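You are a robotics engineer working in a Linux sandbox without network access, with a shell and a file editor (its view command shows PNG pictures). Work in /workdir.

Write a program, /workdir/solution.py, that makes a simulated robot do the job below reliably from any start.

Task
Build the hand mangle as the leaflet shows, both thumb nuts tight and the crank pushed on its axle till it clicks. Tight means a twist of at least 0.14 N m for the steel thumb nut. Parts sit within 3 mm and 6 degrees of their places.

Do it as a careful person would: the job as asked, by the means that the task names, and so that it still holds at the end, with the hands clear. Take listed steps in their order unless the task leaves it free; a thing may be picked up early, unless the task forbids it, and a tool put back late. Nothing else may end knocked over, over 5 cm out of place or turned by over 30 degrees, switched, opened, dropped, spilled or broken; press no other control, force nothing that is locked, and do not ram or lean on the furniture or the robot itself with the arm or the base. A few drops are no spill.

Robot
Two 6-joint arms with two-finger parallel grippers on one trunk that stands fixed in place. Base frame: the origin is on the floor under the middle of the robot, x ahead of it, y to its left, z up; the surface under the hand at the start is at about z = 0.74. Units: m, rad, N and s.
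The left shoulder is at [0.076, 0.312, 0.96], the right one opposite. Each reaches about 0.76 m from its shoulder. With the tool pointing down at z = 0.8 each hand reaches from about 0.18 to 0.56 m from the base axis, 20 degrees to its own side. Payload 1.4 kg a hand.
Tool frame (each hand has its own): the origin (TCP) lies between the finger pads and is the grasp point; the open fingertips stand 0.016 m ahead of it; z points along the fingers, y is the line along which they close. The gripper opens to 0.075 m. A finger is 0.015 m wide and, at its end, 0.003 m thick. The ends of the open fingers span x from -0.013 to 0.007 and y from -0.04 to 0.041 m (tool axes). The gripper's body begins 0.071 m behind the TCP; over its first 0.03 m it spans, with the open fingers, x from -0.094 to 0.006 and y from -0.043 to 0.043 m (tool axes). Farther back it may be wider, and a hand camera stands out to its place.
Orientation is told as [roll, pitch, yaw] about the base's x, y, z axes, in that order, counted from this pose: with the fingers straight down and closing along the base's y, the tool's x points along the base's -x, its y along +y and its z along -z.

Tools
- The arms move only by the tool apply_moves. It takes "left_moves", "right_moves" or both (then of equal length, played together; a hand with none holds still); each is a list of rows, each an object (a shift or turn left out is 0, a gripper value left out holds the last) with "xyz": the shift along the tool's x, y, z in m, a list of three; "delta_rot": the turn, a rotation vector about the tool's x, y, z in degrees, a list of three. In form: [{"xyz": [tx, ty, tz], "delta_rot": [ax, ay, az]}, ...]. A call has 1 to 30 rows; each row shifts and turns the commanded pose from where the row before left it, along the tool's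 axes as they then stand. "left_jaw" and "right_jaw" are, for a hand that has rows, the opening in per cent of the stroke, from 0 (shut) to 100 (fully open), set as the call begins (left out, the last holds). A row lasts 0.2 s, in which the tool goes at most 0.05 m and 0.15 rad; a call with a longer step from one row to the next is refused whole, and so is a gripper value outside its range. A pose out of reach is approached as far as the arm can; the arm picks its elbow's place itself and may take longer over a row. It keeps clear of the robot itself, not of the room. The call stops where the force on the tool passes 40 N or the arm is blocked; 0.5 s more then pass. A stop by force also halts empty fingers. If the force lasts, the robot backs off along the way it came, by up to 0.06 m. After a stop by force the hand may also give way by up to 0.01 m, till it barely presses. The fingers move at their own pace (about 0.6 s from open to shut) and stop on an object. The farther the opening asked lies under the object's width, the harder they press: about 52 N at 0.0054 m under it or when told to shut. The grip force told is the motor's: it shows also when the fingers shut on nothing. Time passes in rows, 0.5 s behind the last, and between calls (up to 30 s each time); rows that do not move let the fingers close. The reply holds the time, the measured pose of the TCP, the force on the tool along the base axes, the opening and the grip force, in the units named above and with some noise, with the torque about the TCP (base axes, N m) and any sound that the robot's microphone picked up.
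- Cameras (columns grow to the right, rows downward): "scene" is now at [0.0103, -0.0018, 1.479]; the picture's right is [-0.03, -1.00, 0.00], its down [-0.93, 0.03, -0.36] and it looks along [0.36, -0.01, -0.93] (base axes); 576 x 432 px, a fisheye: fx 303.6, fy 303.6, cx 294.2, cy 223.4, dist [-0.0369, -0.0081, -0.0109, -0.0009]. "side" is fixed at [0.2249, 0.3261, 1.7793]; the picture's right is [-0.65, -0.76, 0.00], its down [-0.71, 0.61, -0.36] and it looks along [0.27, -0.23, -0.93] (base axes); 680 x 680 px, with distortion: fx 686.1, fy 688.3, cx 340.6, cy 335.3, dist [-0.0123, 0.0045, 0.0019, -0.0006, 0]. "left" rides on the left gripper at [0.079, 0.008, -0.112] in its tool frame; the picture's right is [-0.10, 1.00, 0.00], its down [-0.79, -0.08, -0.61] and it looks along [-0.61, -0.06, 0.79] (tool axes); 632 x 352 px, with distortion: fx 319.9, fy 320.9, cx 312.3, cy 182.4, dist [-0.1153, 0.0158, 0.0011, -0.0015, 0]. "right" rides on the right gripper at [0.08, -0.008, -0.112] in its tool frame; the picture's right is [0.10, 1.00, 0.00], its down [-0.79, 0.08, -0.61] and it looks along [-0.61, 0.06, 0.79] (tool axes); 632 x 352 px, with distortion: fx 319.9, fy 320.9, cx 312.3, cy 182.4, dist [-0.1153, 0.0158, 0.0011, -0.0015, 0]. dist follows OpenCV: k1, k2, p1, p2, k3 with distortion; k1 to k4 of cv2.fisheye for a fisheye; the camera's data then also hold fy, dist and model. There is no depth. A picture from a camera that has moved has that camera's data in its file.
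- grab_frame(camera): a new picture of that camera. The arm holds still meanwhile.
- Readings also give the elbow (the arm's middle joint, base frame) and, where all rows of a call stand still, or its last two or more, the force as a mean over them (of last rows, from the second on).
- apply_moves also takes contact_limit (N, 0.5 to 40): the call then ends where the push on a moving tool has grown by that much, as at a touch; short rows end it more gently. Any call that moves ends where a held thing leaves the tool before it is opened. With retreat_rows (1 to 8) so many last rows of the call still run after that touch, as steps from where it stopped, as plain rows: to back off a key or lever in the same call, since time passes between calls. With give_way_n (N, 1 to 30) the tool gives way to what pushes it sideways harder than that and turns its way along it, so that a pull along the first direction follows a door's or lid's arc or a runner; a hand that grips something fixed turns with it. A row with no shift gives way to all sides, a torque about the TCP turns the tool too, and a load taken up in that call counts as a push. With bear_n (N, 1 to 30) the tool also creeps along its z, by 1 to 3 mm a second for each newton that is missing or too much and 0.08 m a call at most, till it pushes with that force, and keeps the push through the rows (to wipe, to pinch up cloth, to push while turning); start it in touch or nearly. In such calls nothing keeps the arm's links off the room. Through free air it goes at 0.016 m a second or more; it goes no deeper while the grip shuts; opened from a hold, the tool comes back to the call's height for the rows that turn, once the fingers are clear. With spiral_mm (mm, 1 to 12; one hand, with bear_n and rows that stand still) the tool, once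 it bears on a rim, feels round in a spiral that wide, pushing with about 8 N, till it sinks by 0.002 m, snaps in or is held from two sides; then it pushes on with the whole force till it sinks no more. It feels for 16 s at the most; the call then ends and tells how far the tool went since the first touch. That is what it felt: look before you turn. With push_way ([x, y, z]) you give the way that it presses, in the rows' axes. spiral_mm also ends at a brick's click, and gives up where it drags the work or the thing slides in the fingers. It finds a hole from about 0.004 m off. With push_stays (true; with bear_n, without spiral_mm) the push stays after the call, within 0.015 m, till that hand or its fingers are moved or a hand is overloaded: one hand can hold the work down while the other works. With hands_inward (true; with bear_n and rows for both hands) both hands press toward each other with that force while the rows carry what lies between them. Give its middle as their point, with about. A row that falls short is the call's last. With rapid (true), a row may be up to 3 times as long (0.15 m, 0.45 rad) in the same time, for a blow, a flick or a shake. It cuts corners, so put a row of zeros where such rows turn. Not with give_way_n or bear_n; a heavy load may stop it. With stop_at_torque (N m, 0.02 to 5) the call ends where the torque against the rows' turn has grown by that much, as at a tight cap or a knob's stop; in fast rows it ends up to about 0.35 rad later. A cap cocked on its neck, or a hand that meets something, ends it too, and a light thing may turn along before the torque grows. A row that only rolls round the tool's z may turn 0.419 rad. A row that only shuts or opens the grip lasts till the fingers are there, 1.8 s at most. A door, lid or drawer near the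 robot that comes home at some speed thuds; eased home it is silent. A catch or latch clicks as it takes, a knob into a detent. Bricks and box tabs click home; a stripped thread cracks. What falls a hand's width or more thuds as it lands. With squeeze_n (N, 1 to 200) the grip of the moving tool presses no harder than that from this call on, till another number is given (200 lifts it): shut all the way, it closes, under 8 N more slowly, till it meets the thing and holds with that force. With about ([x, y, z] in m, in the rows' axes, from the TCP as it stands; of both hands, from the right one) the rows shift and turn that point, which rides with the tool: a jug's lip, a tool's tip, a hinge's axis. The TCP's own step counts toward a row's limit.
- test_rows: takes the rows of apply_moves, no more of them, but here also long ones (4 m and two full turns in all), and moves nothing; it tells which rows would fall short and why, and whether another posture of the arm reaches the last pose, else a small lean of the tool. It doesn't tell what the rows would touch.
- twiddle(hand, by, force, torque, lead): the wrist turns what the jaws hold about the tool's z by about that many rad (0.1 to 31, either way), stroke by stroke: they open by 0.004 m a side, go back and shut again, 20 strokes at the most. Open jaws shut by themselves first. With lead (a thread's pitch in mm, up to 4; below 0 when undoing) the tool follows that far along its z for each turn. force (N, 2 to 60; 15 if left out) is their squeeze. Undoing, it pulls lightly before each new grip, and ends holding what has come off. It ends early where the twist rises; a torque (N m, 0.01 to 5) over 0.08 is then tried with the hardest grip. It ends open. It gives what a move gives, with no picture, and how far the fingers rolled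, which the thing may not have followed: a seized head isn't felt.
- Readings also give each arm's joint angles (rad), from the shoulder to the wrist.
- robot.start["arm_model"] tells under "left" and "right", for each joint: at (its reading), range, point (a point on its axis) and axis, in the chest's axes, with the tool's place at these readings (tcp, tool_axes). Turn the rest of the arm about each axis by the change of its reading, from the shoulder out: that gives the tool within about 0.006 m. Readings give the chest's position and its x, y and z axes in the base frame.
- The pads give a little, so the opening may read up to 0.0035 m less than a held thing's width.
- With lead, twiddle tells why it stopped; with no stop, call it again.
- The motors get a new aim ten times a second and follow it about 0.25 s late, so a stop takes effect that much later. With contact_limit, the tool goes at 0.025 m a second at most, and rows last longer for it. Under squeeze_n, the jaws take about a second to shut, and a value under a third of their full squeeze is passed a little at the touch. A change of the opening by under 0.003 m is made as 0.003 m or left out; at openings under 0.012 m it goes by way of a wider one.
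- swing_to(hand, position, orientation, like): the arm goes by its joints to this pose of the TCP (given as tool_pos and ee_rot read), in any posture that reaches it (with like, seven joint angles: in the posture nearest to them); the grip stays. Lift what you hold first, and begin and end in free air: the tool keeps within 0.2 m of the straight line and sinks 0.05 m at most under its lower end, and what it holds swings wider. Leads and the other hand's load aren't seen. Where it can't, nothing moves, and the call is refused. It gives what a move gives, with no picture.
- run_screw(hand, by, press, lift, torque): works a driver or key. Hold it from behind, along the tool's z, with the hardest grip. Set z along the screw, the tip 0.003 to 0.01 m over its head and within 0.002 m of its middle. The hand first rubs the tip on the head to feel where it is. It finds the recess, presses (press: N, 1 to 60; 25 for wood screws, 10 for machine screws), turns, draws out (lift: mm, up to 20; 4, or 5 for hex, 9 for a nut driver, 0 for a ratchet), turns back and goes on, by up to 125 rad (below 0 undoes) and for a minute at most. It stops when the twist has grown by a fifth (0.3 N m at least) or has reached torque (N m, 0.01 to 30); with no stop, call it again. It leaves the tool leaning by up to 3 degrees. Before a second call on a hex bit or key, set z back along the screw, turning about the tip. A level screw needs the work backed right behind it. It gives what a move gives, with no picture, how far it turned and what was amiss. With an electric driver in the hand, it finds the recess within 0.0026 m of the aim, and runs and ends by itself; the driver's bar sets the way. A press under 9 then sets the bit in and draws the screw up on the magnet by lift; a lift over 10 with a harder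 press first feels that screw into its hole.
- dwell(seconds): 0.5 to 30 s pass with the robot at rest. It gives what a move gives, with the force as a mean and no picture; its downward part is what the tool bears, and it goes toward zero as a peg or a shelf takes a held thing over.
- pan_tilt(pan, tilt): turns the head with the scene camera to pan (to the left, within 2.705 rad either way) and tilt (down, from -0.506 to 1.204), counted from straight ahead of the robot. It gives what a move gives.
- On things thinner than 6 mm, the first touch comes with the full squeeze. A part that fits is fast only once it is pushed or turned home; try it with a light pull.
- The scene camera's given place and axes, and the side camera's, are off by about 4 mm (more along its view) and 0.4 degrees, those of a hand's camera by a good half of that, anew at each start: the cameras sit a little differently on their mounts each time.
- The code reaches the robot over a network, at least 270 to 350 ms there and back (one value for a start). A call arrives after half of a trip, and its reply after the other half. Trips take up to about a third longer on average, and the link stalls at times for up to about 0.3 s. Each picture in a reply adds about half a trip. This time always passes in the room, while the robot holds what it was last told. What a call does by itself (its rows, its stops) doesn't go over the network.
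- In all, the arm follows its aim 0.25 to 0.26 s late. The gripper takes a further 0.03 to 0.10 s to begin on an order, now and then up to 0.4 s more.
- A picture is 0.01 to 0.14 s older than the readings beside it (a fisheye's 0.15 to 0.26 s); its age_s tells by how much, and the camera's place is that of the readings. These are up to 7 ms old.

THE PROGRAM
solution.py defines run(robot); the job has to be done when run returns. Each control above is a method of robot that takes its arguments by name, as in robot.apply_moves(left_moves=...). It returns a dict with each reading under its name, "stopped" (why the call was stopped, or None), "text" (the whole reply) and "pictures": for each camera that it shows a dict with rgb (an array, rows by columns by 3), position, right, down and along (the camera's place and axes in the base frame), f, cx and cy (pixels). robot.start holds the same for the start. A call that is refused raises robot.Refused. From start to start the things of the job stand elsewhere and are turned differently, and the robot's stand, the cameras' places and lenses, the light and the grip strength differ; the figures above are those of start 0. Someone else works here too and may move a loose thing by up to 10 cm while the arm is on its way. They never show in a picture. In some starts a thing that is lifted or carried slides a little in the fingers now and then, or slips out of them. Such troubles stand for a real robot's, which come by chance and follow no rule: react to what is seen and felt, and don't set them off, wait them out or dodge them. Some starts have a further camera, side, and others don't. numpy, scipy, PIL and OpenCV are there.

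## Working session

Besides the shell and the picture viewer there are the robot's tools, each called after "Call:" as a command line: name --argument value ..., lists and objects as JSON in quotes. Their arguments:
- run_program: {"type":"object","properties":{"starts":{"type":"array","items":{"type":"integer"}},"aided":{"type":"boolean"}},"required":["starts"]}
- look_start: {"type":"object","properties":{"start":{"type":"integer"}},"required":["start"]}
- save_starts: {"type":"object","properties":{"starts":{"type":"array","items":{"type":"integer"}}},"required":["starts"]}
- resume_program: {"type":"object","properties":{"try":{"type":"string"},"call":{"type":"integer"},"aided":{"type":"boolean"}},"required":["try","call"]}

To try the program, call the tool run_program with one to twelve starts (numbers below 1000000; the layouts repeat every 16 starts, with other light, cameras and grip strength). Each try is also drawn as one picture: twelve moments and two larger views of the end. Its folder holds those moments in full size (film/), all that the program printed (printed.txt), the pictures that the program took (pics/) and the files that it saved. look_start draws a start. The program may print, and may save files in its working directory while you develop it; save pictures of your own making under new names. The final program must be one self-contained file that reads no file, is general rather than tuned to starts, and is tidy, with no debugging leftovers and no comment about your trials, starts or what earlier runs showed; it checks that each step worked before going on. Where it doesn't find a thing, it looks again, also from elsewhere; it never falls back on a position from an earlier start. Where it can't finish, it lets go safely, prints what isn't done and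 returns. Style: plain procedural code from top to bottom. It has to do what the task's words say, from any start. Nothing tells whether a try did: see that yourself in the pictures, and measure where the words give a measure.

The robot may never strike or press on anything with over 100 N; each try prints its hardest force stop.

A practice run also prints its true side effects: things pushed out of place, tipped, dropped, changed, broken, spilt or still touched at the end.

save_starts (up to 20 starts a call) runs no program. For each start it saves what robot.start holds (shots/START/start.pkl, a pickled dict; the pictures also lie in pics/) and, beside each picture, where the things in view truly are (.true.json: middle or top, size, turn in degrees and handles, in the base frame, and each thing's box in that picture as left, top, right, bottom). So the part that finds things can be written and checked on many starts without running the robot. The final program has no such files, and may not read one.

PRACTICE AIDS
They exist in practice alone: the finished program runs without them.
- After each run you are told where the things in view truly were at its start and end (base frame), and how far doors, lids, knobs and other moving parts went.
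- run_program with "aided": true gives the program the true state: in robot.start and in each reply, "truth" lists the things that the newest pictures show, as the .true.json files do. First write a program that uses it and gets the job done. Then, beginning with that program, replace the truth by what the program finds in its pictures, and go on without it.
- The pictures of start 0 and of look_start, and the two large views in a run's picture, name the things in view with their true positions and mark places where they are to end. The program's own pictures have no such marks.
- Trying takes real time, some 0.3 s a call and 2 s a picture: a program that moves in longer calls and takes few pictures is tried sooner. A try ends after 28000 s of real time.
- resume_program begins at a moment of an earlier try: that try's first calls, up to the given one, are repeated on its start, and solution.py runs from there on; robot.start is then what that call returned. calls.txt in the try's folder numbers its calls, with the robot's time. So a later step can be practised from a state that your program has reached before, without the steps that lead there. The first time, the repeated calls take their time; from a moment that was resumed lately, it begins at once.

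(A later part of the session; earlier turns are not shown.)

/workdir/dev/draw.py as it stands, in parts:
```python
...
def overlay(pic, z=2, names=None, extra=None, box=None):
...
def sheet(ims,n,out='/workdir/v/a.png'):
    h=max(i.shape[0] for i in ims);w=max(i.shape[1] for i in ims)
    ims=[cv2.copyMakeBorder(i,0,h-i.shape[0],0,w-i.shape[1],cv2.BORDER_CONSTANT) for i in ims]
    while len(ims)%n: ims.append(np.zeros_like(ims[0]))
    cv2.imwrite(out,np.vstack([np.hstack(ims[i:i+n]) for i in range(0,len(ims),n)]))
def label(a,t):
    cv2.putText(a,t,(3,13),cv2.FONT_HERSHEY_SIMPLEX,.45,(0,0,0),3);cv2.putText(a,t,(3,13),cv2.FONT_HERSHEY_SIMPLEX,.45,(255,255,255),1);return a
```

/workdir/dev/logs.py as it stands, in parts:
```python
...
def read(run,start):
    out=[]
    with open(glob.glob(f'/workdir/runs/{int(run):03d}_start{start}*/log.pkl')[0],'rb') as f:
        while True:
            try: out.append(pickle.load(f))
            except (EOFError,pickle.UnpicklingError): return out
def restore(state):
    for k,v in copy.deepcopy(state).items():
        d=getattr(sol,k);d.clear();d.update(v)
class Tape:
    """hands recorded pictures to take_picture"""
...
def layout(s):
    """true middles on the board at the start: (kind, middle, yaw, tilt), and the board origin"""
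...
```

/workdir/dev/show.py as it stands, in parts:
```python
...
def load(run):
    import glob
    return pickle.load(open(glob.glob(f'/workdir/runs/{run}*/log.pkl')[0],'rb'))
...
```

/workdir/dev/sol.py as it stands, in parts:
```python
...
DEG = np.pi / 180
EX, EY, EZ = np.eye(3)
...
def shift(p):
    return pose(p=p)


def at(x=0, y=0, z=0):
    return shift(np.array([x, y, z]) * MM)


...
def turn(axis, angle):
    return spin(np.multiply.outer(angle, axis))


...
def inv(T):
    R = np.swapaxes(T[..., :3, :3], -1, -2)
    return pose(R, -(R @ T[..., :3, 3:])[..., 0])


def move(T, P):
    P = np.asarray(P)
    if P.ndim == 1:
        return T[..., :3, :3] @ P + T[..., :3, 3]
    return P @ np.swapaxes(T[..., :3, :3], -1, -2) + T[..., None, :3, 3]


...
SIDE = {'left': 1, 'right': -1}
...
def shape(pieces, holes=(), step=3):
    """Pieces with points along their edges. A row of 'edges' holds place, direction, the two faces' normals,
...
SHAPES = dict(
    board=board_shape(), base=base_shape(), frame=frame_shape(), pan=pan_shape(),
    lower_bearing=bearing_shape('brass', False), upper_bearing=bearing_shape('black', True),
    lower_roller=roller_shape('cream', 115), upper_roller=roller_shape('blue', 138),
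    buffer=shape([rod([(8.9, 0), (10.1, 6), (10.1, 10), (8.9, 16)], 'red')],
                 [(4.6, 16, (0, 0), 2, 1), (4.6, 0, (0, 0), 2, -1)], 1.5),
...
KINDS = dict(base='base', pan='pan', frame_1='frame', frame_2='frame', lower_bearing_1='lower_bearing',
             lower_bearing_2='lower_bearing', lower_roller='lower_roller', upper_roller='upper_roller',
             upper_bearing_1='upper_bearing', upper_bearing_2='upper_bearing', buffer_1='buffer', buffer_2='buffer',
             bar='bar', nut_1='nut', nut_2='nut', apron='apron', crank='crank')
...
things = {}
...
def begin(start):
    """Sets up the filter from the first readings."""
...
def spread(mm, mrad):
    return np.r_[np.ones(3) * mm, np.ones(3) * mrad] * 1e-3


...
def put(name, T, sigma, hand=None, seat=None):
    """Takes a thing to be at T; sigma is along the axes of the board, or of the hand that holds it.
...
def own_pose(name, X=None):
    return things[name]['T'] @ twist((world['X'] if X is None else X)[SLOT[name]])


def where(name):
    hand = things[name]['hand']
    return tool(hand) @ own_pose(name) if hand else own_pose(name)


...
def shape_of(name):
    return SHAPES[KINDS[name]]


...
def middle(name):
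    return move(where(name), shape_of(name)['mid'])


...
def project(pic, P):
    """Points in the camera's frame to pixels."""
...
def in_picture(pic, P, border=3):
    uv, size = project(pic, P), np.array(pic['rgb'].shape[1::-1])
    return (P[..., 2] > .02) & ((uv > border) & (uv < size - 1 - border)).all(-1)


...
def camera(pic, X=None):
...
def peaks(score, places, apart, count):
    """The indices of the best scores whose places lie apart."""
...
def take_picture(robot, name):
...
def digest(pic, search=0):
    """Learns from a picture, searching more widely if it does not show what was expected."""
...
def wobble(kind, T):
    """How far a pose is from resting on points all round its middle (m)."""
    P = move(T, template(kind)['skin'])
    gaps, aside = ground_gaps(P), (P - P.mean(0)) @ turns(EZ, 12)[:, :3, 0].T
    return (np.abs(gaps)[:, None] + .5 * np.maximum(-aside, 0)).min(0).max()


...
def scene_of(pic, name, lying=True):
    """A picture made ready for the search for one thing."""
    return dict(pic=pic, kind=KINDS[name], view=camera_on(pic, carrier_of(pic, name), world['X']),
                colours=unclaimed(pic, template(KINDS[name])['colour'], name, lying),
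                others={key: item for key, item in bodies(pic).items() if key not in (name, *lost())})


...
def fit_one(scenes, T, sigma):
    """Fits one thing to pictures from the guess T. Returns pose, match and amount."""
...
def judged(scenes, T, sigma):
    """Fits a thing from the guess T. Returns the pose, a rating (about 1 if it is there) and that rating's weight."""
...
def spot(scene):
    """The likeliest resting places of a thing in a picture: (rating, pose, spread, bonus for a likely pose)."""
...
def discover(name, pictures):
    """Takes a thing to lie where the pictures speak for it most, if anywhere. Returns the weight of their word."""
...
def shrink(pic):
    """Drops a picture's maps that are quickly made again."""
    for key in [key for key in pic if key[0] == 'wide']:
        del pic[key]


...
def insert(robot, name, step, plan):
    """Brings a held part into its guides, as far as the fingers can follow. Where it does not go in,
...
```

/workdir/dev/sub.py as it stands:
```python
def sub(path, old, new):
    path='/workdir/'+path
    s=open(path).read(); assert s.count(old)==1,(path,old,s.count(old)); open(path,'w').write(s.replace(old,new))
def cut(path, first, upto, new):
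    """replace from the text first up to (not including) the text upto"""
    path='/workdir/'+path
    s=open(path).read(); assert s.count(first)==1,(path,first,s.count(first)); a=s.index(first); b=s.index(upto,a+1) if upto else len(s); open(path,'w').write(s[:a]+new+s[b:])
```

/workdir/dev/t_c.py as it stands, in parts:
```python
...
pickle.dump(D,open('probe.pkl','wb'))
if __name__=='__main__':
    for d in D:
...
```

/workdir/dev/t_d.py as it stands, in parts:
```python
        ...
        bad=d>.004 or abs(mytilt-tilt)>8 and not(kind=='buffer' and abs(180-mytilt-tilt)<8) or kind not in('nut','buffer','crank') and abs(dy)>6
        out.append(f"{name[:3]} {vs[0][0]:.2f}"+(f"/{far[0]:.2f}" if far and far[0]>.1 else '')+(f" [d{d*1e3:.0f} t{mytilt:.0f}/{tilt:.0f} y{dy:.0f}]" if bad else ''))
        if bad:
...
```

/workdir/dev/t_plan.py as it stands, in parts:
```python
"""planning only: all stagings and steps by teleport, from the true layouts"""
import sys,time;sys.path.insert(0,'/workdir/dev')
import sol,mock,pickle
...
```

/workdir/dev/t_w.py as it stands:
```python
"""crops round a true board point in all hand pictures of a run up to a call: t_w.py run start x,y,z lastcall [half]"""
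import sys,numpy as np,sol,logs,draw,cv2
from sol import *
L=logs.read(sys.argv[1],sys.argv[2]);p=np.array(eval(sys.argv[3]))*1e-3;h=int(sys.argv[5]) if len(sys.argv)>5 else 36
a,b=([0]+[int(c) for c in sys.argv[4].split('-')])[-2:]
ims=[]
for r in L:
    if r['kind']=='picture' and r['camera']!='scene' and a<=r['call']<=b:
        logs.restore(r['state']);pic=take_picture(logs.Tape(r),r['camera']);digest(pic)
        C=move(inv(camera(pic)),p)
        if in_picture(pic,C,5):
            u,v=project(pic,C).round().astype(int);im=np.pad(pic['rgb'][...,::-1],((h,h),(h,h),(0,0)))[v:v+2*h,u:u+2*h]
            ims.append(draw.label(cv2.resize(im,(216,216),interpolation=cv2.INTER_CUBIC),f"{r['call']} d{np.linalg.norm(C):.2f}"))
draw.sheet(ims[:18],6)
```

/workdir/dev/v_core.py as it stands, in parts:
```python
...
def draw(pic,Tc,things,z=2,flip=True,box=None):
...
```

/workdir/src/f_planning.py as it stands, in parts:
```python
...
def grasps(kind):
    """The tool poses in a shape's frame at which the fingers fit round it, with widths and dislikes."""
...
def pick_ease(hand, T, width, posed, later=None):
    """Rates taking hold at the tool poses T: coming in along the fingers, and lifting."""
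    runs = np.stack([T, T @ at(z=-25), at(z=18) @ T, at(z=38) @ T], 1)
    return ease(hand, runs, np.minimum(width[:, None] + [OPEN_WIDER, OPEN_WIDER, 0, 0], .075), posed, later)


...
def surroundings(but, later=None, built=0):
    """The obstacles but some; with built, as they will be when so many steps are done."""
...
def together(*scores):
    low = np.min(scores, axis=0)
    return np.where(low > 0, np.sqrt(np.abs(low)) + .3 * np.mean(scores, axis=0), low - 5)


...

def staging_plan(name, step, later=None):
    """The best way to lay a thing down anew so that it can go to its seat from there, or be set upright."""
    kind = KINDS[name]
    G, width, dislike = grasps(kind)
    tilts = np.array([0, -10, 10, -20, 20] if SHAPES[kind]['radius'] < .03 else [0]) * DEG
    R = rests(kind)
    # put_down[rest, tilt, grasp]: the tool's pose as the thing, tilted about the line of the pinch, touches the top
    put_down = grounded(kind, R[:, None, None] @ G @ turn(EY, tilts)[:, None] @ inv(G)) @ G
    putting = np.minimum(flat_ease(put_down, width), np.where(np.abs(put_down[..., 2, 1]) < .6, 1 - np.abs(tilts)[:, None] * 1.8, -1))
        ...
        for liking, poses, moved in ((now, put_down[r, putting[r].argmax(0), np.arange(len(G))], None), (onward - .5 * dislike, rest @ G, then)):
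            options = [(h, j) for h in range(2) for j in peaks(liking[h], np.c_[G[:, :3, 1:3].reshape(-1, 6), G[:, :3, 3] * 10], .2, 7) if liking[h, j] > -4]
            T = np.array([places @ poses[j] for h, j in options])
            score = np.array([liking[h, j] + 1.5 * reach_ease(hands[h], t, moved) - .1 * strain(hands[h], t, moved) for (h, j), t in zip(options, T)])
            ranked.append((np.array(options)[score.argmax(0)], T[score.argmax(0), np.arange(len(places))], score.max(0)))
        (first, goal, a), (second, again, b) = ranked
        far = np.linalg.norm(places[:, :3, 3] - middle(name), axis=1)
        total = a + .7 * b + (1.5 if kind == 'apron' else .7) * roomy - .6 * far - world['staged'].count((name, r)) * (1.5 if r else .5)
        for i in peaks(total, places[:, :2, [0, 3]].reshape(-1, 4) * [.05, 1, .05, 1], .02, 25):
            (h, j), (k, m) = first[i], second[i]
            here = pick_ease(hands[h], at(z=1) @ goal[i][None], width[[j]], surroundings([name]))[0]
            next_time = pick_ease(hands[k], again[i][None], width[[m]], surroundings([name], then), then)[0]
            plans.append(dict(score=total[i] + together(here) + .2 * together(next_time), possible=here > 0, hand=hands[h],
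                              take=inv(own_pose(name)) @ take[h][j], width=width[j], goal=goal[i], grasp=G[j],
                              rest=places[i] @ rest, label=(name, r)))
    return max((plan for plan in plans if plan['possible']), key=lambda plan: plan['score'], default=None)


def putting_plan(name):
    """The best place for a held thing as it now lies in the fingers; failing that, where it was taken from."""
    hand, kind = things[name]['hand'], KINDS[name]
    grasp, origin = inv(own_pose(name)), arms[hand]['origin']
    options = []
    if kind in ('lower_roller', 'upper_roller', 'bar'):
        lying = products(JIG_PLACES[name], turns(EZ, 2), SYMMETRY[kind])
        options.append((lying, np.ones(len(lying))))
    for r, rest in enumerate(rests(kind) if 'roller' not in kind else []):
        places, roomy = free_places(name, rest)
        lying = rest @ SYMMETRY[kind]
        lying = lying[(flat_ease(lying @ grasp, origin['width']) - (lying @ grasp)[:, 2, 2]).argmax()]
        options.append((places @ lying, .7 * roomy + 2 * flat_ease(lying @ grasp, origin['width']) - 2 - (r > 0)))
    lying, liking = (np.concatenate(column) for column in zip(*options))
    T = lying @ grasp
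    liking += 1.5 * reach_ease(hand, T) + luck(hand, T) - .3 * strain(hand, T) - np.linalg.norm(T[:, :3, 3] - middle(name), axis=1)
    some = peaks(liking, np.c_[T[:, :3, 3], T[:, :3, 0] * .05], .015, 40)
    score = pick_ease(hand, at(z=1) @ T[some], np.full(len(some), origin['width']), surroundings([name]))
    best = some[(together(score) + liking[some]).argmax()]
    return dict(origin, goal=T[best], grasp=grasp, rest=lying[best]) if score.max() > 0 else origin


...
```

```bash
cd /workdir && python3 - <<'EOF'
import sys;sys.path.insert(0,'dev')
from sub import *
cut('src/f_planning.py',"        for i in peaks(total, places[:, :2, [0, 3]]","def putting_plan",'''        some = np.array(peaks(total, places[:, :2, [0, 3]].reshape(-1, 4) * [.025, 1, .025, 1], .02, 250))
        here = chosen_ease(name, first[some], at(z=1) @ goal[some])
        score = total[some] + together(here) + .2 * together(chosen_ease(name, second[some], again[some], then))
        if here.max() > 0:
            i = some[score.argmax()]
            h, j = first[i]
            plans.append(dict(score=score.max(), hand=hands[h], take=inv(own_pose(name)) @ take[h][j], width=width[j],
                              goal=goal[i], grasp=G[j], rest=places[i] @ rest, label=(name, r)))
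    return max(plans, key=lambda plan: plan['score'], default=None)


''')
sub('src/f_planning.py','''def staging_plan(name''','''def chosen_ease(name, choices, T, later=None):
    """Rates taking hold of a thing at the tool poses T, each with its choice of hand and grasp."""
    score, width = np.zeros(len(T)), grasps(KINDS[name])[1][choices[:, 1]]
    for h in np.unique(choices[:, 0]):
        own = choices[:, 0] == h
        score[own] = pick_ease(list(SIDE)[h], T[own], width[own], surroundings([name], later), later)
    return score


def staging_plan(name''')
EOF
sed -n 212,275p src/f_planning.py; ./mk dev/harness.py dev/x_second.py
cd dev && (timeout 570 python3 t_plan.py 0 1 2 3 4 5 6 7 > /tmp/p1.txt 2>&1 & timeout 570 python3 t_plan.py 13 8 9 10 11 12 14 15 > /tmp/p2.txt 2>&1; wait); cat /tmp/p1.txt /tmp/p2.txt
```

```text
    return T[some], gap[some] / .04


def chosen_ease(name, choices, T, later=None):
    """Rates taking hold of a thing at the tool poses T, each with its choice of hand and grasp."""
    score, width = np.zeros(len(T)), grasps(KINDS[name])[1][choices[:, 1]]
    for h in np.unique(choices[:, 0]):
        own = choices[:, 0] == h
        score[own] = pick_ease(list(SIDE)[h], T[own], width[own], surroundings([name], later), later)
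    return score


def staging_plan(name, step, later=None):
    """The best way to lay a thing down anew so that it can go to its seat from there, or be set upright."""
    kind = KINDS[name]
    G, width, dislike = grasps(kind)
    tilts = np.array([0, -10, 10, -20, 20] if SHAPES[kind]['radius'] < .03 else [0]) * DEG
    R = rests(kind)
    # put_down[rest, tilt, grasp]: the tool's pose as the thing, tilted about the line of the pinch, touches the top
    put_down = grounded(kind, R[:, None, None] @ G @ turn(EY, tilts)[:, None] @ inv(G)) @ G
    putting = np.minimum(flat_ease(put_down, width), np.where(np.abs(put_down[..., 2, 1]) < .6, 1 - np.abs(tilts)[:, None] * 1.8, -1))
    lying = flat_ease(R[:, None] @ G, width)
    taking, take = zip(*(pick_table(hand, name) for hand in SIDE))
    setting = np.array([seat_table(hand, name, step, later)[0] for hand in SIDE])
    # onwards[rest, hand, grasp]: how well it goes on from there, to the seat or else to a further rest
    onwards = together(*np.broadcast_arrays(lying[:, None], setting)) - .7 * (np.arange(len(R)) > 0)[:, None, None]
    links = together(*np.broadcast_arrays(lying[:, None], putting.max(1)))
    for _ in range(2):
        onwards[1:] = np.maximum(onwards, (links + onwards.max((1, 2))[:, None] - 3).max(1)[:, None])[1:]
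    hands, plans = list(SIDE), []
    for r, (rest, onward) in enumerate(zip(R, onwards)):
        now = together(*np.broadcast_arrays(np.array(taking), putting[r].max(0))) - .5 * dislike
        if now.max() < -4 or onward.max() < -4:
            continue
        places, roomy = free_places(name, rest)
        if not len(places):
            continue
        ranked, then = [], None if r else later
        for liking, poses, moved in ((now, put_down[r, putting[r].argmax(0), np.arange(len(G))], None), (onward - .5 * dislike, rest @ G, then)):
            options = [(h, j) for h in range(2) for j in peaks(liking[h], np.c_[G[:, :3, 1:3].reshape(-1, 6), G[:, :3, 3] * 10], .2, 7) if liking[h, j] > -4]
            T = np.array([places @ poses[j] for h, j in options])
            score = np.array([liking[h, j] + 1.5 * reach_ease(hands[h], t, moved) - .1 * strain(hands[h], t, moved) for (h, j), t in zip(options, T)])
            ranked.append((np.array(options)[score.argmax(0)], T[score.argmax(0), np.arange(len(places))], score.max(0)))
        (first, goal, a), (second, again, b) = ranked
        far = np.linalg.norm(places[:, :3, 3] - middle(name), axis=1)
        total = a + .7 * b + (1.5 if kind == 'apron' else .7) * roomy - .6 * far - world['staged'].count((name, r)) * (1.5 if r else .5)
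        some = np.array(peaks(total, places[:, :2, [0, 3]].reshape(-1, 4) * [.025, 1, .025, 1], .02, 250))
        here = chosen_ease(name, first[some], at(z=1) @ goal[some])
        score = total[some] + together(here) + .2 * together(chosen_ease(name, second[some], again[some], then))
        if here.max() > 0:
            i = some[score.argmax()]
            h, j = first[i]
            plans.append(dict(score=score.max(), hand=hands[h], take=inv(own_pose(name)) @ take[h][j], width=width[j],
                              goal=goal[i], grasp=G[j], rest=places[i] @ rest, label=(name, r)))
    return max(plans, key=lambda plan: plan['score'], default=None)


def putting_plan(name):
    """The best place for a held thing as it now lies in the fingers; failing that, where it was taken from."""
    hand, kind = things[name]['hand'], KINDS[name]
    grasp, origin = inv(own_pose(name)), arms[hand]['origin']
    options = []
    if kind in ('lower_roller', 'upper_roller', 'bar'):
        lying = products(JIG_PLACES[name], turns(EZ, 2), SYMMETRY[kind])
2900 solution.py
0 27s None apron>-140,-166(6.4) lower_2>-136,166(6.2) nut_1>-8,-186(6.8) nut_2>-168,-282(6.1) DRAG 1.3 1.3 upper_1>-168,166(6.6) nut_1>-136,-90(6.4) DRAG 1.3 1.3
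1 23s None apron>-116,-70(6.7) upper_2>-40,-186(6.7) lower_1>-200,-250(5.9)r1 lower_1>-200,-218(6.3) buffer_2>56,-186(6.3) DRAG 1.3 1.3 DRAG 1.3 1.3
2 31s None pan!NOPLACE apron>-116,-94(6.7) upper_1>-40,-186(6.5) upper_2>-136,-346(6.5) lower_1>-200,198(6.7) nut_2>-40,-314(5.7) buffer_2>-72,-346(6.6) pan>-128,158(4.2) DRAG 1.3 1.3 [pan 0.3] lower_2>-104,230(6.3) nut_1>-136,38(6.7) DRAG 1.3 1.3
3 19s None apron>-116,-70(6.6) buffer_1>-168,166(6.8) buffer_2>-8,-186(6.7) DRAG 1.3 1.3 DRAG 1.3 1.3
4 25s None lower_1>-72,166(6.1) nut_2>-72,-346(6.8) buffer_2>-136,-346(6.9) DRAG 1.3 1.3 pan>-152,182(4.6) upper_1>-200,262(6.8) DRAG 1.3 1.3
5 23s None apron>-116,-94(6.7) upper_2>-104,198(6.4) lower_2>24,-186(6.5) nut_1>-104,38(6.0) nut_2>-200,-250(5.3)r2 nut_2>-72,-346(6.6) buffer_1>-200,-250(6.6) DRAG 1.3 1.3 DRAG 1.3 1.3
6 23s None apron>-140,-166(6.5) lower_2>-136,230(6.2) nut_1>-200,-314(5.4)r2 nut_1>56,-186(6.5) buffer_1>-8,-186(6.4) DRAG 1.3 1.3 nut_1>-136,-90(6.3) DRAG 1.3 1.3
7 18s None apron>-140,218(6.2) upper_2>24,-186(6.6) nut_1>-136,-346(6.9) DRAG 1.3 1.3 DRAG 1.3 1.3
13 25s None apron>-128,170(6.5) upper_2>-40,-186(6.3) buffer_1>24,-186(6.6) DRAG 1.3 1.3 nut_2>-136,-122(6.9) DRAG 1.3 1.3
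8 24s None upper_2>-200,230(6.5) lower_1>-136,198(6.4) lower_2>-104,134(5.9) nut_1>-136,-154(6.5) buffer_2>-200,-250(6.7) DRAG 1.3 1.3 upper_1>-200,166(6.7) nut_2>-136,-346(6.9) DRAG 1.3 1.3
9 22s None apron>-140,-166(6.5) upper_1>-200,166(6.7) upper_2>-200,230(6.5) nut_2>24,-186(6.6) buffer_2>-136,198(6.7) DRAG 1.3 1.3 DRAG 1.3 1.3
10 27s None apron>-140,194(7.1) upper_1>-40,-186(6.5) upper_2>56,-186(6.6) nut_1>-40,-314(5.8) buffer_1>-200,-282(5.2)r1 buffer_1>-104,-346(6.1) buffer_2>-136,134(6.5) DRAG 1.3 1.3 lower_2>-104,-122(5.6) nut_1>-136,-122(6.3) DRAG 1.3 1.3
11 22s None apron>-152,170(6.5) upper_1>-40,-186(6.4) lower_2>24,-186(6.4) nut_1>-72,-346(6.1) buffer_2>-136,-58(6.3) DRAG 1.3 1.3 DRAG 1.3 1.3
12 30s None pan>-8,-346(6.1) apron>-116,-94(6.7) upper_1>-136,198(6.5) upper_2>-40,-186(6.6) lower_1>-200,-186(5.6)r1 nut_1>24,-186(6.7) buffer_2>-200,-314(5.3)r1 buffer_2>-200,-250(6.1) DRAG 1.3 1.3 lower_1>-40,-346(5.9)r3 nut_1>-136,38(6.3) DRAG 1.3 1.3
14 24s None upper_2>-168,198(6.7) lower_1>-104,198(6.5) nut_1>-40,-314(6.2) buffer_2>-200,-282(6.7) DRAG 1.3 1.3 upper_1>-200,294(6.6) upper_2>-168,198(6.2) nut_1>-136,-122(6.3) DRAG 1.3 1.3
15 22s None apron>-140,182(7.0) upper_2>24,-186(6.5) lower_1>-40,-186(6.1) lower_2>-104,134(6.0) nut_1>-168,-282(6.5) buffer_2>-136,-154(5.8) DRAG 1.3 1.3 nut_2>-136,-346(6.9) DRAG 1.3 1.3
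```

```bash
cd /workdir/dev && cat > t_f.py <<'EOF'
"""replays the hand pictures of a run between two calls and runs discover: t_f.py run start a b name [x,y,z]"""
import sys,time;sys.path.insert(0,'/workdir/dev')
from sol import *
import sol,logs,draw
np.set_printoptions(precision=2,suppress=True,linewidth=200)
def pictures(run,start,a,b):
    L=logs.read(run,start);begin(L[0]['reply']);out=[]
    for r in L:
        if r['kind']=='picture' and r['camera']!='scene' and a<=r['call']<=b:
            logs.restore(r['state']);pic=digest(take_picture(logs.Tape(r),r['camera']));pic['call']=r['call'];shrink(pic);out.append(pic)
    return out
def report(pics,name,p):
    kind=KINDS[name];things.pop(name,None)
    for pic in pics:
        C=move(inv(camera(pic)),p);sc=scene_of(pic,name);pic[name]=spot(sc);shrink(pic)
        best=sorted(pic[name],key=lambda o:-o[0])
        near=[o for o in best if np.linalg.norm(move(o[1],SHAPES[kind]['mid'])-p)<.012]
        f=lambda o:'%.2f %s up %s'%(o[0],(move(o[1],SHAPES[kind]['mid'])*1e3).round(),o[1][2,:3])
        print(pic['call'],'in' if in_picture(pic,C,5) else '--','d%.2f'%np.linalg.norm(C),'best',best and f(best[0]),'| near',near and f(near[0]),flush=True)
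    v=discover(name,pics);print('vote',v,name in things and (middle(name)*1e3,own_pose(name)[2,:3]))
if __name__=='__main__':
    report(pictures(sys.argv[1],sys.argv[2],int(sys.argv[3]),int(sys.argv[4])),sys.argv[5],np.array(eval(sys.argv[6]))*1e-3)
EOF
cat > /tmp/b1.py <<'EOF'
import sys;sys.path.insert(0,'/workdir/dev')
from t_f import *
run,s,a,b,name,p=eval(sys.argv[1])
pics=pictures(run,s,a,b)
L=logs.read(run,s);r=[r for r in L if r['kind']=='picture' and r['call']>b][1];logs.restore(r['state'])
report(pics,name,np.array(p)*1e-3)
EOF
(python3 /tmp/b1.py "17,16,0,31,'nut_2',(-131,-396,0)" > /tmp/o1.txt 2>&1 & python3 /tmp/b1.py "17,19,0,31,'apron',(97,-312,28)" > /tmp/o2.txt 2>&1; wait); cat /tmp/o1.txt /tmp/o2.txt; python3 t_w.py 17 16 -131,-396,0 0-131
```

```text
6 -- d0.61 best 0.17 [121. 120.  -2.] up [-0.  0.  1.] | near []
9 -- d0.73 best [] | near []
11 -- d0.74 best 0.09 [129.  55.  -2.] up [ 0. -0.  1.] | near []
13 -- d0.65 best 0.07 [201. 561.  -2.] up [0. 0. 1.] | near []
15 in d0.53 best 0.10 [102.  91.   9.] up [-0. -0.  1.] | near []
18 -- d0.30 best 0.02 [-46. 481.  -2.] up [-0. -0.  1.] | near []
21 -- d0.34 best 0.04 [-300.  292.   -1.] up [ 0.09 -0.42  0.9 ] | near []
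23 in d0.29 best 0.22 [-130. -396.    1.] up [-0.72  0.52  0.45] | near 0.22 [-130. -396.    1.] up [-0.72  0.52  0.45]
25 in d0.28 best 0.11 [104.  -3.   8.] up [-0. -0.  1.] | near []
27 in d0.24 best -0.01 [-131. -397.   -2.] up [-0. -0.  1.] | near -0.01 [-131. -397.   -2.] up [-0. -0.  1.]
29 -- d0.27 best [] | near []
31 -- d0.20 best 0.10 [121. 104.  -2.] up [-0.  0.  1.] | near []
vote 0.21124752787960308 (array([-129.81, -394.85,    0.73]), array([-0.55,  0.69,  0.48]))
6 in d0.61 best 0.07 [97. 81. 11.] up [-0.96  0.    0.28] | near []
9 -- d0.70 best 0.00 [-67. 374.  17.] up [-0.  0.  1.] | near []
11 -- d0.76 best 0.05 [-272.  424.   17.] up [-0.  0.  1.] | near []
13 -- d0.68 best -0.05 [-271.  146.   17.] up [-0.  0.  1.] | near []
15 -- d0.58 best 0.01 [-283. -137.   17.] up [0. 0. 1.] | near []
18 in d0.39 best 0.13 [ 101. -316.   28.] up [ 0. -0.  1.] | near 0.13 [ 101. -316.   28.] up [ 0. -0.  1.]
21 -- d0.46 best -0.02 [-305.   -4.   17.] up [-0.  0.  1.] | near []
23 -- d0.45 best 0.04 [-287. -150.   17.] up [0. 0. 1.] | near []
25 -- d0.45 best 0.02 [-273. -459.   17.] up [0. 0. 1.] | near []
27 in d0.36 best 0.02 [138. -77.   2.] up [-0.96  0.    0.28] | near []
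29 in d0.29 best 0.20 [  98. -313.   28.] up [ 0. -0.  1.] | near 0.20 [  98. -313.   28.] up [ 0. -0.  1.]
31 in d0.32 best 0.05 [  93. -319.   28.] up [ 0. -0.  1.] | near 0.05 [  93. -319.   28.] up [ 0. -0.  1.]
vote -0.017540763230625818 False
```

View /workdir/v/a.png

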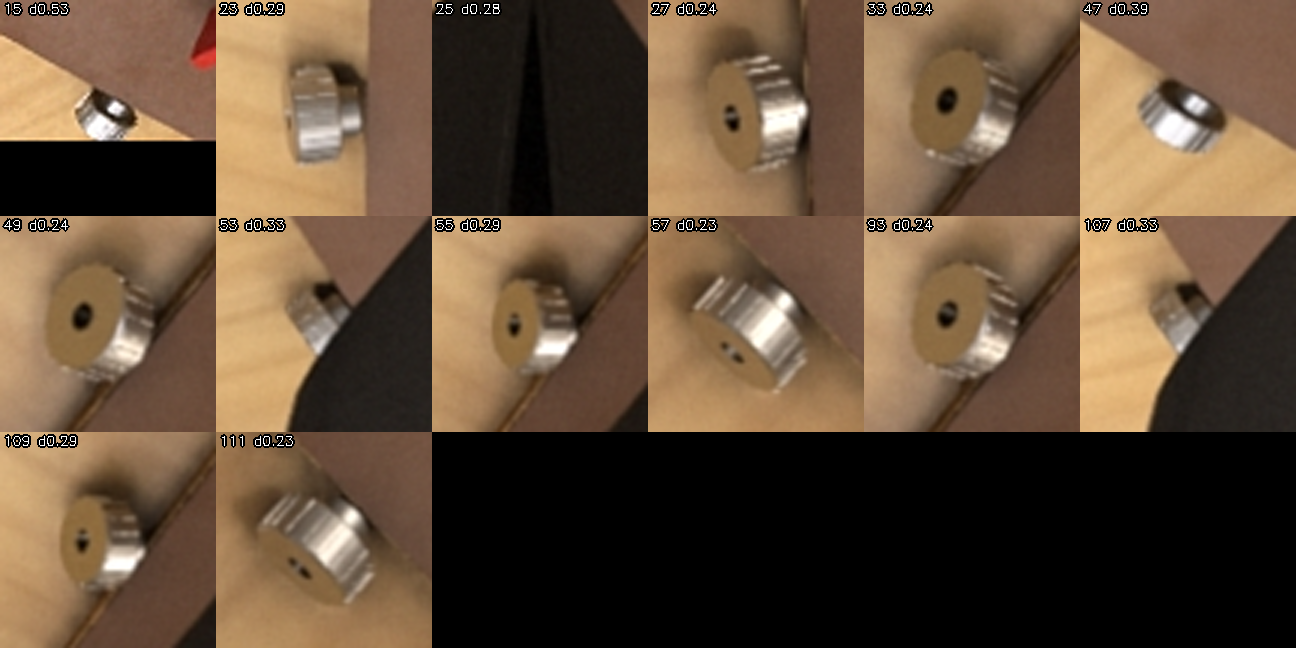

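```bash
cd /workdir/dev && cat > /tmp/b2.py <<'EOF'
import sys;sys.path.insert(0,'/workdir/dev')
from t_f import *
import pickle,os
run,s,a,b,name,p,R=eval(sys.argv[1]);p=np.array(p)*1e-3;kind=KINDS[name]
pics=pictures(run,s,a,b)
L=logs.read(run,s);r=[r for r in L if r['kind']=='picture' and r['call']>b][1];logs.restore(r['state']);things.pop(name,None)
T=shift(p)@R@shift(-SHAPES[kind]['mid'])
scs=[scene_of(pic,name) for pic in pics]
T=fit_one(scs,T,spread(2,100))[0];print(move(T,SHAPES[kind]['mid'])*1e3,T[:3,2],'wobble',wobble(kind,T)*1e3);ims=[]
for pic,sc in zip(pics,scs):
    t,rating,w=judged([sc],T,spread(1,1/SHAPES[kind]['radius']));m=fit_one([sc],T,spread(1,1/SHAPES[kind]['radius']))[1]
    if w>.02:
        print(pic['call'],'rating %.2f match %.2f weight %.2f'%(rating,m,w))
        put(name,t,spread(1,1));C=move(inv(camera(pic))@t,SHAPES[kind]['mid']);uv=project(pic,C);h=max(35,SHAPES[kind]['radius']*pic['f']/C[2])
        ims.append(draw.label(draw.overlay(pic,130/h,[name],None,np.r_[uv-h,uv+h])[:260,:260].copy(),str(pic['call'])));del things[name]
pickle.dump(ims,open('/tmp/ims%s.pkl'%s,'wb'))
EOF
(python3 /tmp/b2.py "17,16,0,58,'nut_2',(-131,-396,0),turn(EX,53*DEG)" > /tmp/o1.txt 2>&1 & python3 /tmp/b2.py "17,19,0,58,'apron',(97,-312,28),turn(EZ,131*DEG)" > /tmp/o2.txt 2>&1; wait); cat /tmp/o1.txt /tmp/o2.txt; python3 /tmp/b2.py "17,21,0,58,'apron',(0,-255,28),turn(EZ,90*DEG)"; python3 -c "
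import pickle,draw,numpy as np
ims=sum([pickle.load(open('/tmp/ims%d.pkl'%s,'rb'))[:5] for s in (19,21)],[])
draw.sheet([np.pad(i,((0,260-i.shape[0]),(0,260-i.shape[1]),(0,0))) for i in ims],5)"
```

```text
[-130.34 -396.65   -0.17] [-0.   -0.81  0.59] wobble 1.1021373514669246
15 rating 1.10 match 0.84 weight 0.04
23 rating 0.95 match 0.70 weight 0.59
27 rating 0.74 match 0.64 weight 0.66
33 rating 0.88 match 0.83 weight 0.67
47 rating 0.94 match 0.59 weight 0.39
49 rating 0.87 match 0.81 weight 0.67
53 rating 0.82 match 0.76 weight 0.07
55 rating 0.78 match 0.77 weight 0.63
57 rating 0.91 match 0.75 weight 0.67
[  97.86 -312.25   28.16] [-0.02  0.02  1.  ] wobble 3.613280421785306
6 rating 0.70 match 0.69 weight 0.98
18 rating 0.86 match 0.63 weight 0.88
27 rating 0.93 match 0.86 weight 0.24
29 rating 0.85 match 0.65 weight 1.17
31 rating 1.00 match 0.76 weight 0.89
33 rating 0.55 match 0.55 weight 0.05
[   0.14 -255.19   27.7 ] [0.   0.01 1.  ] wobble 0.12753246261108406
6 rating 0.89 match 0.74 weight 0.91
18 rating 1.04 match 0.80 weight 0.64
21 rating 0.94 match 0.71 weight 0.32
25 rating 0.87 match 0.55 weight 0.40
27 rating 1.05 match 0.73 weight 0.73
29 rating 1.08 match 0.89 weight 0.23
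31 rating 0.79 match 0.54 weight 0.17
40 rating 0.88 match 0.88 weight 0.87
44 rating 0.99 match 0.79 weight 0.27
47 rating 0.95 match 0.65 weight 0.17
```

View /workdir/v/a.png

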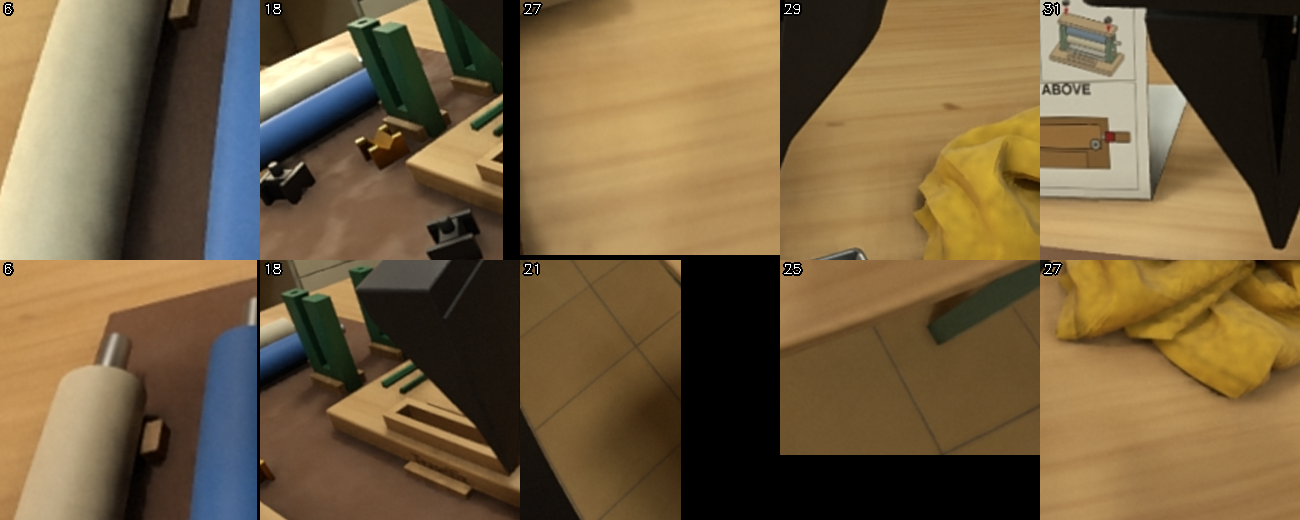

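```bash
cd /workdir/dev && cat draw.py | head -50; (python3 /tmp/b1.py "17,21,0,31,'apron',(0,-255,28)" > /tmp/o1.txt 2>&1 & python3 /tmp/b1.py "17,16,0,58,'nut_2',(-131,-396,0)" > /tmp/o2.txt 2>&1; wait); cat /tmp/o1.txt; tail -13 /tmp/o2.txt; grep -h " find " /workdir/runs/017_start*/say.txt | awk '{t=$2+0; if ($1!="[31") print}' | cut -c1-150 | head -60
```

```text
import cv2, numpy as np
import sol
def overlay(pic, z=2, names=None, extra=None, box=None):
    a=cv2.resize(pic['rgb'][...,::-1],None,fx=z,fy=z,interpolation=cv2.INTER_CUBIC)
    posed=sol.bodies(pic)
    if extra: posed.update(extra)
    seen=sol.visible_edges(pic,posed,names or [n for n in posed if n!='palm'])
    for n,i in seen.items():
        uv=sol.project(pic,sol.move(posed[n][1],posed[n][0]['edges'][i,:3]))
        col=(0,255,255) if extra and n in extra else (255,255,0)
        for u,v in ((uv+.5)*z-.5).round().astype(int): a[v:v+1+(z>2),u:u+1+(z>2)]=col
    a=a[::-1,::-1] if pic['hand'] else a
    if box is not None: a=a[max(0,int(box[1]*z)):int(box[3]*z),max(0,int(box[0]*z)):int(box[2]*z)]
    return np.ascontiguousarray(a)
def sheet(ims,n,out='/workdir/v/a.png'):
    h=max(i.shape[0] for i in ims);w=max(i.shape[1] for i in ims)
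    ims=[cv2.copyMakeBorder(i,0,h-i.shape[0],0,w-i.shape[1],cv2.BORDER_CONSTANT) for i in ims]
    while len(ims)%n: ims.append(np.zeros_like(ims[0]))
    cv2.imwrite(out,np.vstack([np.hstack(ims[i:i+n]) for i in range(0,len(ims),n)]))
def label(a,t):
    cv2.putText(a,t,(3,13),cv2.FONT_HERSHEY_SIMPLEX,.45,(0,0,0),3);cv2.putText(a,t,(3,13),cv2.FONT_HERSHEY_SIMPLEX,.45,(255,255,255),1);return a
6 in d0.53 best -0.08 [   9. -270.   26.] up [ 1.   -0.07 -0.02] | near []
9 -- d0.63 best 0.05 [-76. 374.  17.] up [-0. -0.  1.] | near []
11 -- d0.67 best 0.11 [-275.  411.   17.] up [-0. -0.  1.] | near []
13 -- d0.58 best -0.01 [-61. 335.  28.] up [ 0. -0.  1.] | near []
15 -- d0.48 best 0.07 [-267. -161.   17.] up [-0.  0. -1.] | near []
18 in d0.28 best 0.27 [   0. -255.   28.] up [-0. -0.  1.] | near 0.27 [   0. -255.   28.] up [-0. -0.  1.]
21 in d0.36 best -0.01 [-289.   24.   17.] up [0. 0. 1.] | near []
23 in d0.37 best 0.03 [ -94. -396.   17.] up [-0.  0.  1.] | near []
25 in d0.38 best 0.11 [  -5. -255.   28.] up [ 0. -0.  1.] | near 0.11 [  -5. -255.   28.] up [ 0. -0.  1.]
27 in d0.31 best 0.27 [   1. -255.   28.] up [ 0. -0.  1.] | near 0.27 [   1. -255.   28.] up [ 0. -0.  1.]
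29 in d0.25 best 0.08 [  24. -255.   28.] up [ 0. -0.  1.] | near -0.02 [   4. -255.   28.] up [-0.  0.  1.]
31 in d0.20 best 0.01 [  36. -399.   17.] up [-0.  0.  1.] | near []
vote 1.0502106001421785 (array([   0.11, -254.92,   27.85]), array([-0., -0.,  1.]))
33 in d0.24 best 0.01 [-171.  104.    9.] up [-0. -0.  1.] | near []
36 -- d0.51 best 0.12 [123.  95.  -2.] up [0. 0. 1.] | near []
38 -- d0.76 best [] | near []
40 -- d0.69 best [] | near []
42 -- d0.69 best 0.02 [-302.  186.    3.] up [-0.09  0.96 -0.27] | near []
44 -- d0.51 best 0.02 [119. 562.  -2.] up [ 0. -0.  1.] | near []
47 in d0.39 best 0.12 [-133. -379.    9.] up [ 0. -0.  1.] | near []
49 in d0.24 best 0.01 [-168.   89.   12.] up [-0.94  0.33  0.  ] | near []
51 -- d0.32 best 0.05 [100. 100.   9.] up [-0. -0.  1.] | near []
53 in d0.33 best 0.06 [133.  17.  -2.] up [-0.  0.  1.] | near []
55 in d0.29 best 0.12 [-306. -231.    1.] up [0.11 0.99 0.  ] | near []
57 in d0.23 best 0.18 [-132. -394.    1.] up [-0.91  0.2   0.37] | near 0.18 [-132. -394.    1.] up [-0.91  0.2   0.37]
vote 0.33266902765216133 (array([-129.11, -395.93,    0.45]), array([-0.57,  0.62,  0.54]))
[131 406s] find nut_2 False False None
[131 406s] find buffer_1 True [-130.9  -99.2    8. ] true [-131.  -99.    8.] yaw 147.0 tilt 0 est-true [ 0.1 -0.2  0. ]
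[131 406s] find buffer_2 True [-101.9   39.     8. ] true [-102.   39.    8.] yaw -171.0 tilt 0 est-true [ 0.1 -0.   0. ]
[215 643s] find nut_2 False False None
[335 987s] find nut_2 False False None
[350 1031s] find nut_2 True [-130.5 -395.9    0.2] true [-131. -396.    0.] yaw -114.0 tilt 53 est-true [0.5 0.1 0.2]
[431 1031s] Stopped in find held back
[437 1039s] Stopped in find held back
[443 1046s] Stopped in find held back
[502 1193s] Stopped in find held back
[510 1206s] Stopped in find held back
[519 1220s] Stopped in find held back
[534 1256s] Stopped in find held back
[640 1612s] find upper_bearing_2 False False None
[750 1993s] find upper_bearing_2 False False None
[39 120s] find nut_2 True [-269.3 -278.9   -2.5] true [-267. -280.    1.] yaw 94.0 tilt 90 est-true [-2.3  1.1 -3.5]
[39 120s] find buffer_1 True [-118.   110.9    8. ] true [-118.  111.    8.] yaw -118.0 tilt 0 est-true [ 0.  -0.1  0. ]
[39 120s] find buffer_2 True [ -57.6 -384.6    8. ] true [ -59. -384.    8.] yaw -135.0 tilt 0 est-true [ 1.4 -0.6  0. ]
[69 207s] find apron True [   0.9 -256.1   27.9] true [   0. -255.   28.] yaw 0.0 tilt 0 est-true [ 0.9 -1.1 -0.1]
[174 484s] find nut_2 True [-200.9 -334.8   10.2] true [-201. -334.   11.] yaw 10.0 tilt 45 est-true [ 0.1 -0.8 -0.8]
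[203 555s] find nut_2 True [-199.  -325.2   11.9] true [-200. -325.   13.] yaw 90.0 tilt 90 est-true [ 1.  -0.2 -1.1]
[1048 2643s] find nut_2 False False None
[1169 3022s] find nut_2 False False None
[1306 3460s] find nut_2 False False None
[33 70s] find pan True [ -35.2 -371.2    9. ] true [ -34. -371.    9.] yaw 99.0 tilt 0 est-true [-1.2 -0.2  0. ]
[154 426s] find apron True [-278.1  450.3   16.9] true [  97. -312.   28.] yaw 41.0 tilt 0 est-true [-375.1  762.3  -11.1]
[154 426s] find crank True [-136.5 -240.3   11.9] true [-137. -240.   12.] yaw -90.0 tilt 90 est-true [ 0.5 -0.3 -0.1]
[154 426s] find upper_bearing_1 True [-122.6  219.3   13.9] true [-123.  219.   14.] yaw -62.0 tilt 0 est-true [ 0.4  0.3 -0.1]
[154 426s] find upper_bearing_2 True [-106.7   46.9   13.9] true [-107.   47.   14.] yaw -130.0 tilt 0 est-true [ 0.3 -0.1 -0.1]
[154 426s] find lower_bearing_1 True [-232.4  303.5    9.4] true [-233.  303.    9.] yaw -64.0 tilt 0 est-true [0.6 0.5 0.4]
[156 456s] find lower_bearing_2 True [-59.9 184.    9.4] true [-60. 184.   9.] yaw 82.0 tilt 0 est-true [0.1 0.  0.4]
[159 470s] find nut_1 True [-154.  -369.6    8.5] true [-154. -369.    8.] yaw 50.0 tilt 0 est-true [-0.  -0.6  0.5]
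[161 479s] find nut_2 True [ -74.8 -175.8    8.5] true [ -75. -176.    8.] yaw -5.0 tilt 0 est-true [0.2 0.2 0.5]
[164 491s] find buffer_1 True [-248.5   57.9    8. ] true [-249.   58.    8.] yaw 68.0 tilt 0 est-true [ 0.5 -0.1  0. ]
[167 502s] find buffer_2 True [-278.1 -168.8   -3. ] true [-279. -169.   -3.] yaw 68.0 tilt 180 est-true [0.9 0.2 0. ]
[211 620s] find apron True [-278.4  451.7   16.9] true [  97. -312.   28.] yaw 41.0 tilt 0 est-true [-375.4  763.7  -11.1]
[51 157s] find nut_1 True [-266.4 -186.4    0.9] true [-266. -187.    1.] yaw -88.0 tilt 90 est-true [-0.4  0.6 -0.1]
[71 233s] find nut_2 True [-261.8 -124.3   -2.5] true [-261. -124.    0.] yaw -155.0 tilt 54 est-true [-0.8 -0.3 -2.5]
[71 233s] find buffer_1 True [-167.5 -322.7    8. ] true [-168. -322.    8.] yaw 47.0 tilt 0 est-true [ 0.5 -0.7  0. ]
[71 233s] find buffer_2 True [-269.4 -324.7   -3. ] true [-270. -324.   -3.] yaw 91.0 tilt 0 est-true [ 0.6 -0.7  0. ]
[145 445s] find nut_1 True [-198.4 -267.8   10.2] true [-199. -267.   11.] yaw 40.0 tilt 45 est-true [ 0.6 -0.8 -0.8]
[191 574s] find nut_2 True [-205.  -270.6   12.1] true [-205. -270.   13.] yaw 32.0 tilt 90 est-true [ 0.  -0.6 -0.9]
[514 1344s] find upper_bearing_1 True [-84.8 148.7  13.9] true [-85.  148.8  14. ] yaw 34.0 tilt 0 est-true [ 0.2 -0.1 -0.1]
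[723 1912s] find bar True [203.5 109.6  -4. ] true [-186.8  -11.7   15. ] yaw -96.0 tilt 0 est-true [390.3 121.2 -19. ]
[33 91s] find nut_2 True [-187.8 -399.5    0.9] true [-188. -400.    1.] yaw 180.0 tilt 90 est-true [ 0.2  0.5 -0.1]
[33 91s] find buffer_1 True [ -77.8 -304.     8. ] true [ -78. -304.    8.] yaw -29.0 tilt 0 est-true [0.2 0.  0. ]
[33 91s] find buffer_2 True [-262.4 -235.7   -3. ] true [-262. -236.   -3.] yaw 129.0 tilt 0 est-true [-0.4  0.3  0. ]
[33 72s] find pan True [ -38.9 -363.8    9. ] true [ -39. -364.    9.] yaw -158.0 tilt 0 est-true [0.1 0.2 0. ]
[33 72s] find apron True [  29.2 -194.5   27.9] true [  29. -195.   28.] yaw -23.0 tilt 0 est-true [ 0.2  0.5 -0.1]
[33 72s] find crank True [-136.2 -240.5   11.9] true [-137. -240.   12.] yaw -90.0 tilt 90 est-true [ 0.8 -0.5 -0.1]
[33 72s] find upper_bearing_1 True [-189.2  170.6   13.9] true [-189.  171.   14.] yaw -85.0 tilt 0 est-true [-0.2 -0.4 -0.1]
[33 72s] find upper_bearing_2 True [-264.   261.2    7.9] true [-263.  262.    8.] yaw -124.0 tilt 34 est-true [-1.  -0.8 -0.1]
[33 72s] find lower_bearing_1 True [-247.    28.4    9.4] true [-247.   29.    9.] yaw 134.0 tilt 0 est-true [ 0.  -0.6  0.4]
[33 72s] find lower_bearing_2 True [-270.8  151.1   -1.6] true [-270.  152.   -2.] yaw 100.0 tilt 0 est-true [-0.8 -0.9  0.4]
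[33 72s] find nut_1 True [-265.8  -62.8   -2.5] true [-266.  -62.   -3.] yaw -70.0 tilt 0 est-true [ 0.2 -0.8  0.5]
[33 72s] find nut_2 True [-179.  -344.6    8.5] true [-180. -344.    8.] yaw -76.0 tilt 0 est-true [ 1.  -0.6  0.5]
[33 72s] find buffer_1 True [-139.7  -95.3    8. ] true [-140.  -95.    8.] yaw 176.0 tilt 0 est-true [ 0.3 -0.3  0. ]
[33 72s] find buffer_2 True [-242.1 -280.7    8. ] true [-243. -281.    8.] yaw -77.0 tilt 0 est-true [0.9 0.3 0. ]
[232 611s] find pan True [ -36.7 -364.7    9. ] true [ -38.1 -365.1    9. ] yaw -164.0 tilt 0 est-true [1.3 0.3 0. ]
[33 69s] find pan True [  17.4 -366.7    9. ] true [  20. -367.    9.] yaw 35.0 tilt 0 est-true [-2.6  0.3  0. ]
```

```bash
cd /workdir/dev && cat > t_bench.py <<'EOF'
"""survey detection bench on a run's logs: t_bench.py run kinds starts..."""
import sys,os,pickle;sys.path.insert(0,'/workdir/dev')
from t_f import *
import re
run,kinds=int(sys.argv[1]),sys.argv[2].split(',')
for s in map(int,sys.argv[3:]):
    f=f'/tmp/bench_{run}_{s}.pkl'
    if not os.path.exists(f):
        L=logs.read(run,s);last=[r['call'] for r in L if r['kind']=='picture' and r['camera']!='scene'][11]
        pics=pictures(run,s,0,last);state=dict(world=dict(world),things=dict(things),arms=dict(arms))
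        pickle.dump(([{k:v for k,v in p.items() if k not in('maps','shades','spots')} for p in pics],state),open(f,'wb'))
    pics,state=pickle.load(open(f,'rb'));logs.restore(state);truth,o=logs.layout(s);out=[];t0=time.time()
    for name in sorted(KINDS,key=lambda n:-shape_of(n)['radius']):
        kind=KINDS[name]
        if name in things: continue
        mine=[t for t in truth if t[0]==kind]
        if kind not in kinds and kinds!=['all']:
            k,p,yaw,tilt=mine[int(name[-1]=='2')]
            put(name,shift(p)@turn(EZ,np.radians(yaw+90*('bearing' in kind or kind in('pan','apron'))))@turn(EY,np.radians(tilt))@shift(-SHAPES[kind]['mid']),spread(1,1));continue
        v=discover(name,pics)
        if name not in things: out.append(f'{name} NONE {v:.2f}');continue
        T=where(name);m=middle(name);d,yaw,tilt=min((np.linalg.norm(m-p),y,t) for kk,p,y,t in mine)
        mytilt=np.arccos(T[2,2].clip(-1,1))/DEG;dy=(np.arctan2(T[1,0],T[0,0])/DEG-yaw+90*('bearing' in kind or kind in('pan','apron'))+90)%180-90
        bad=d>.003 or abs(mytilt-tilt)>10 and not(kind=='buffer' and abs(180-mytilt-tilt)<10) or kind not in('nut','buffer','crank') and tilt<5 and abs(dy)>6
        out.append(f"{name[:3]}{'*'*(tilt>5 and kind!='crank')} {v:.2f}"+(f" [d{d*1e3:.0f} t{mytilt:.0f}/{tilt:.0f} y{dy:.0f}]" if bad else ''))
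    print(s,'%.0fs'%(time.time()-t0),', '.join(out),flush=True)
EOF
cat > bench.sh <<'EOF'
#!/bin/bash
cd /workdir/dev
python3 t_bench.py 17 $1 16 17 18 19 20 21 > /tmp/bo1.txt 2>&1 &
python3 t_bench.py 17 $1 22 24 26 27 29 30 > /tmp/bo2.txt 2>&1
wait; cat /tmp/bo1.txt /tmp/bo2.txt
EOF
chmod +x bench.sh; time ./bench.sh nut,apron
```

```text
Shell command timed out.
Tool interaction exceeded 880.0 seconds.
```

```bash

```

```text
(no output)
```

```bash
pkill -f t_bench; sleep 1; free -m; ls -la /tmp/bench_* ; cat /tmp/bo1.txt /tmp/bo2.txt; ls -laS /workdir/runs/017_start*/log.pkl | head -4; du -sh /tmp
```

```text
               total        used        free      shared  buff/cache   available
Mem:            3984         332        3701          13         148        3652
Swap:              0           0           0
-rw-r--r-- 1 agent agent 9810857 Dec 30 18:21 /tmp/bench_17_16.pkl
-rw-r--r-- 1 agent agent 9810872 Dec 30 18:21 /tmp/bench_17_17.pkl
-rw-r--r-- 1 agent agent 9810620 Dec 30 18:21 /tmp/bench_17_22.pkl
-rw-r--r-- 1 agent agent 9810918 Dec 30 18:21 /tmp/bench_17_24.pkl
16 15s apr 1.05, nut 1.80, nut* 0.20
17 16s apr 1.38, nut 1.38, nut 1.34
22 17s apr 1.18, nut 1.15, nut* 0.30
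24 14s apr 1.26, nut 1.52, nut 1.10
-rw-r--r-- 1 agent agent 1015396090 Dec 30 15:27 /workdir/runs/017_start18/log.pkl
-rw-r--r-- 1 agent agent  846622618 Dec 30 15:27 /workdir/runs/017_start30/log.pkl
-rw-r--r-- 1 agent agent  813306224 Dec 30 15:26 /workdir/runs/017_start24/log.pkl
-rw-r--r-- 1 agent agent  729052304 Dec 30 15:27 /workdir/runs/017_start16/log.pkl
52M	/tmpdu: cannot read directory '/tmp/bash_tool_31b4214b-8b43-4196-87a9-a8016df865dd': Permission denied
```

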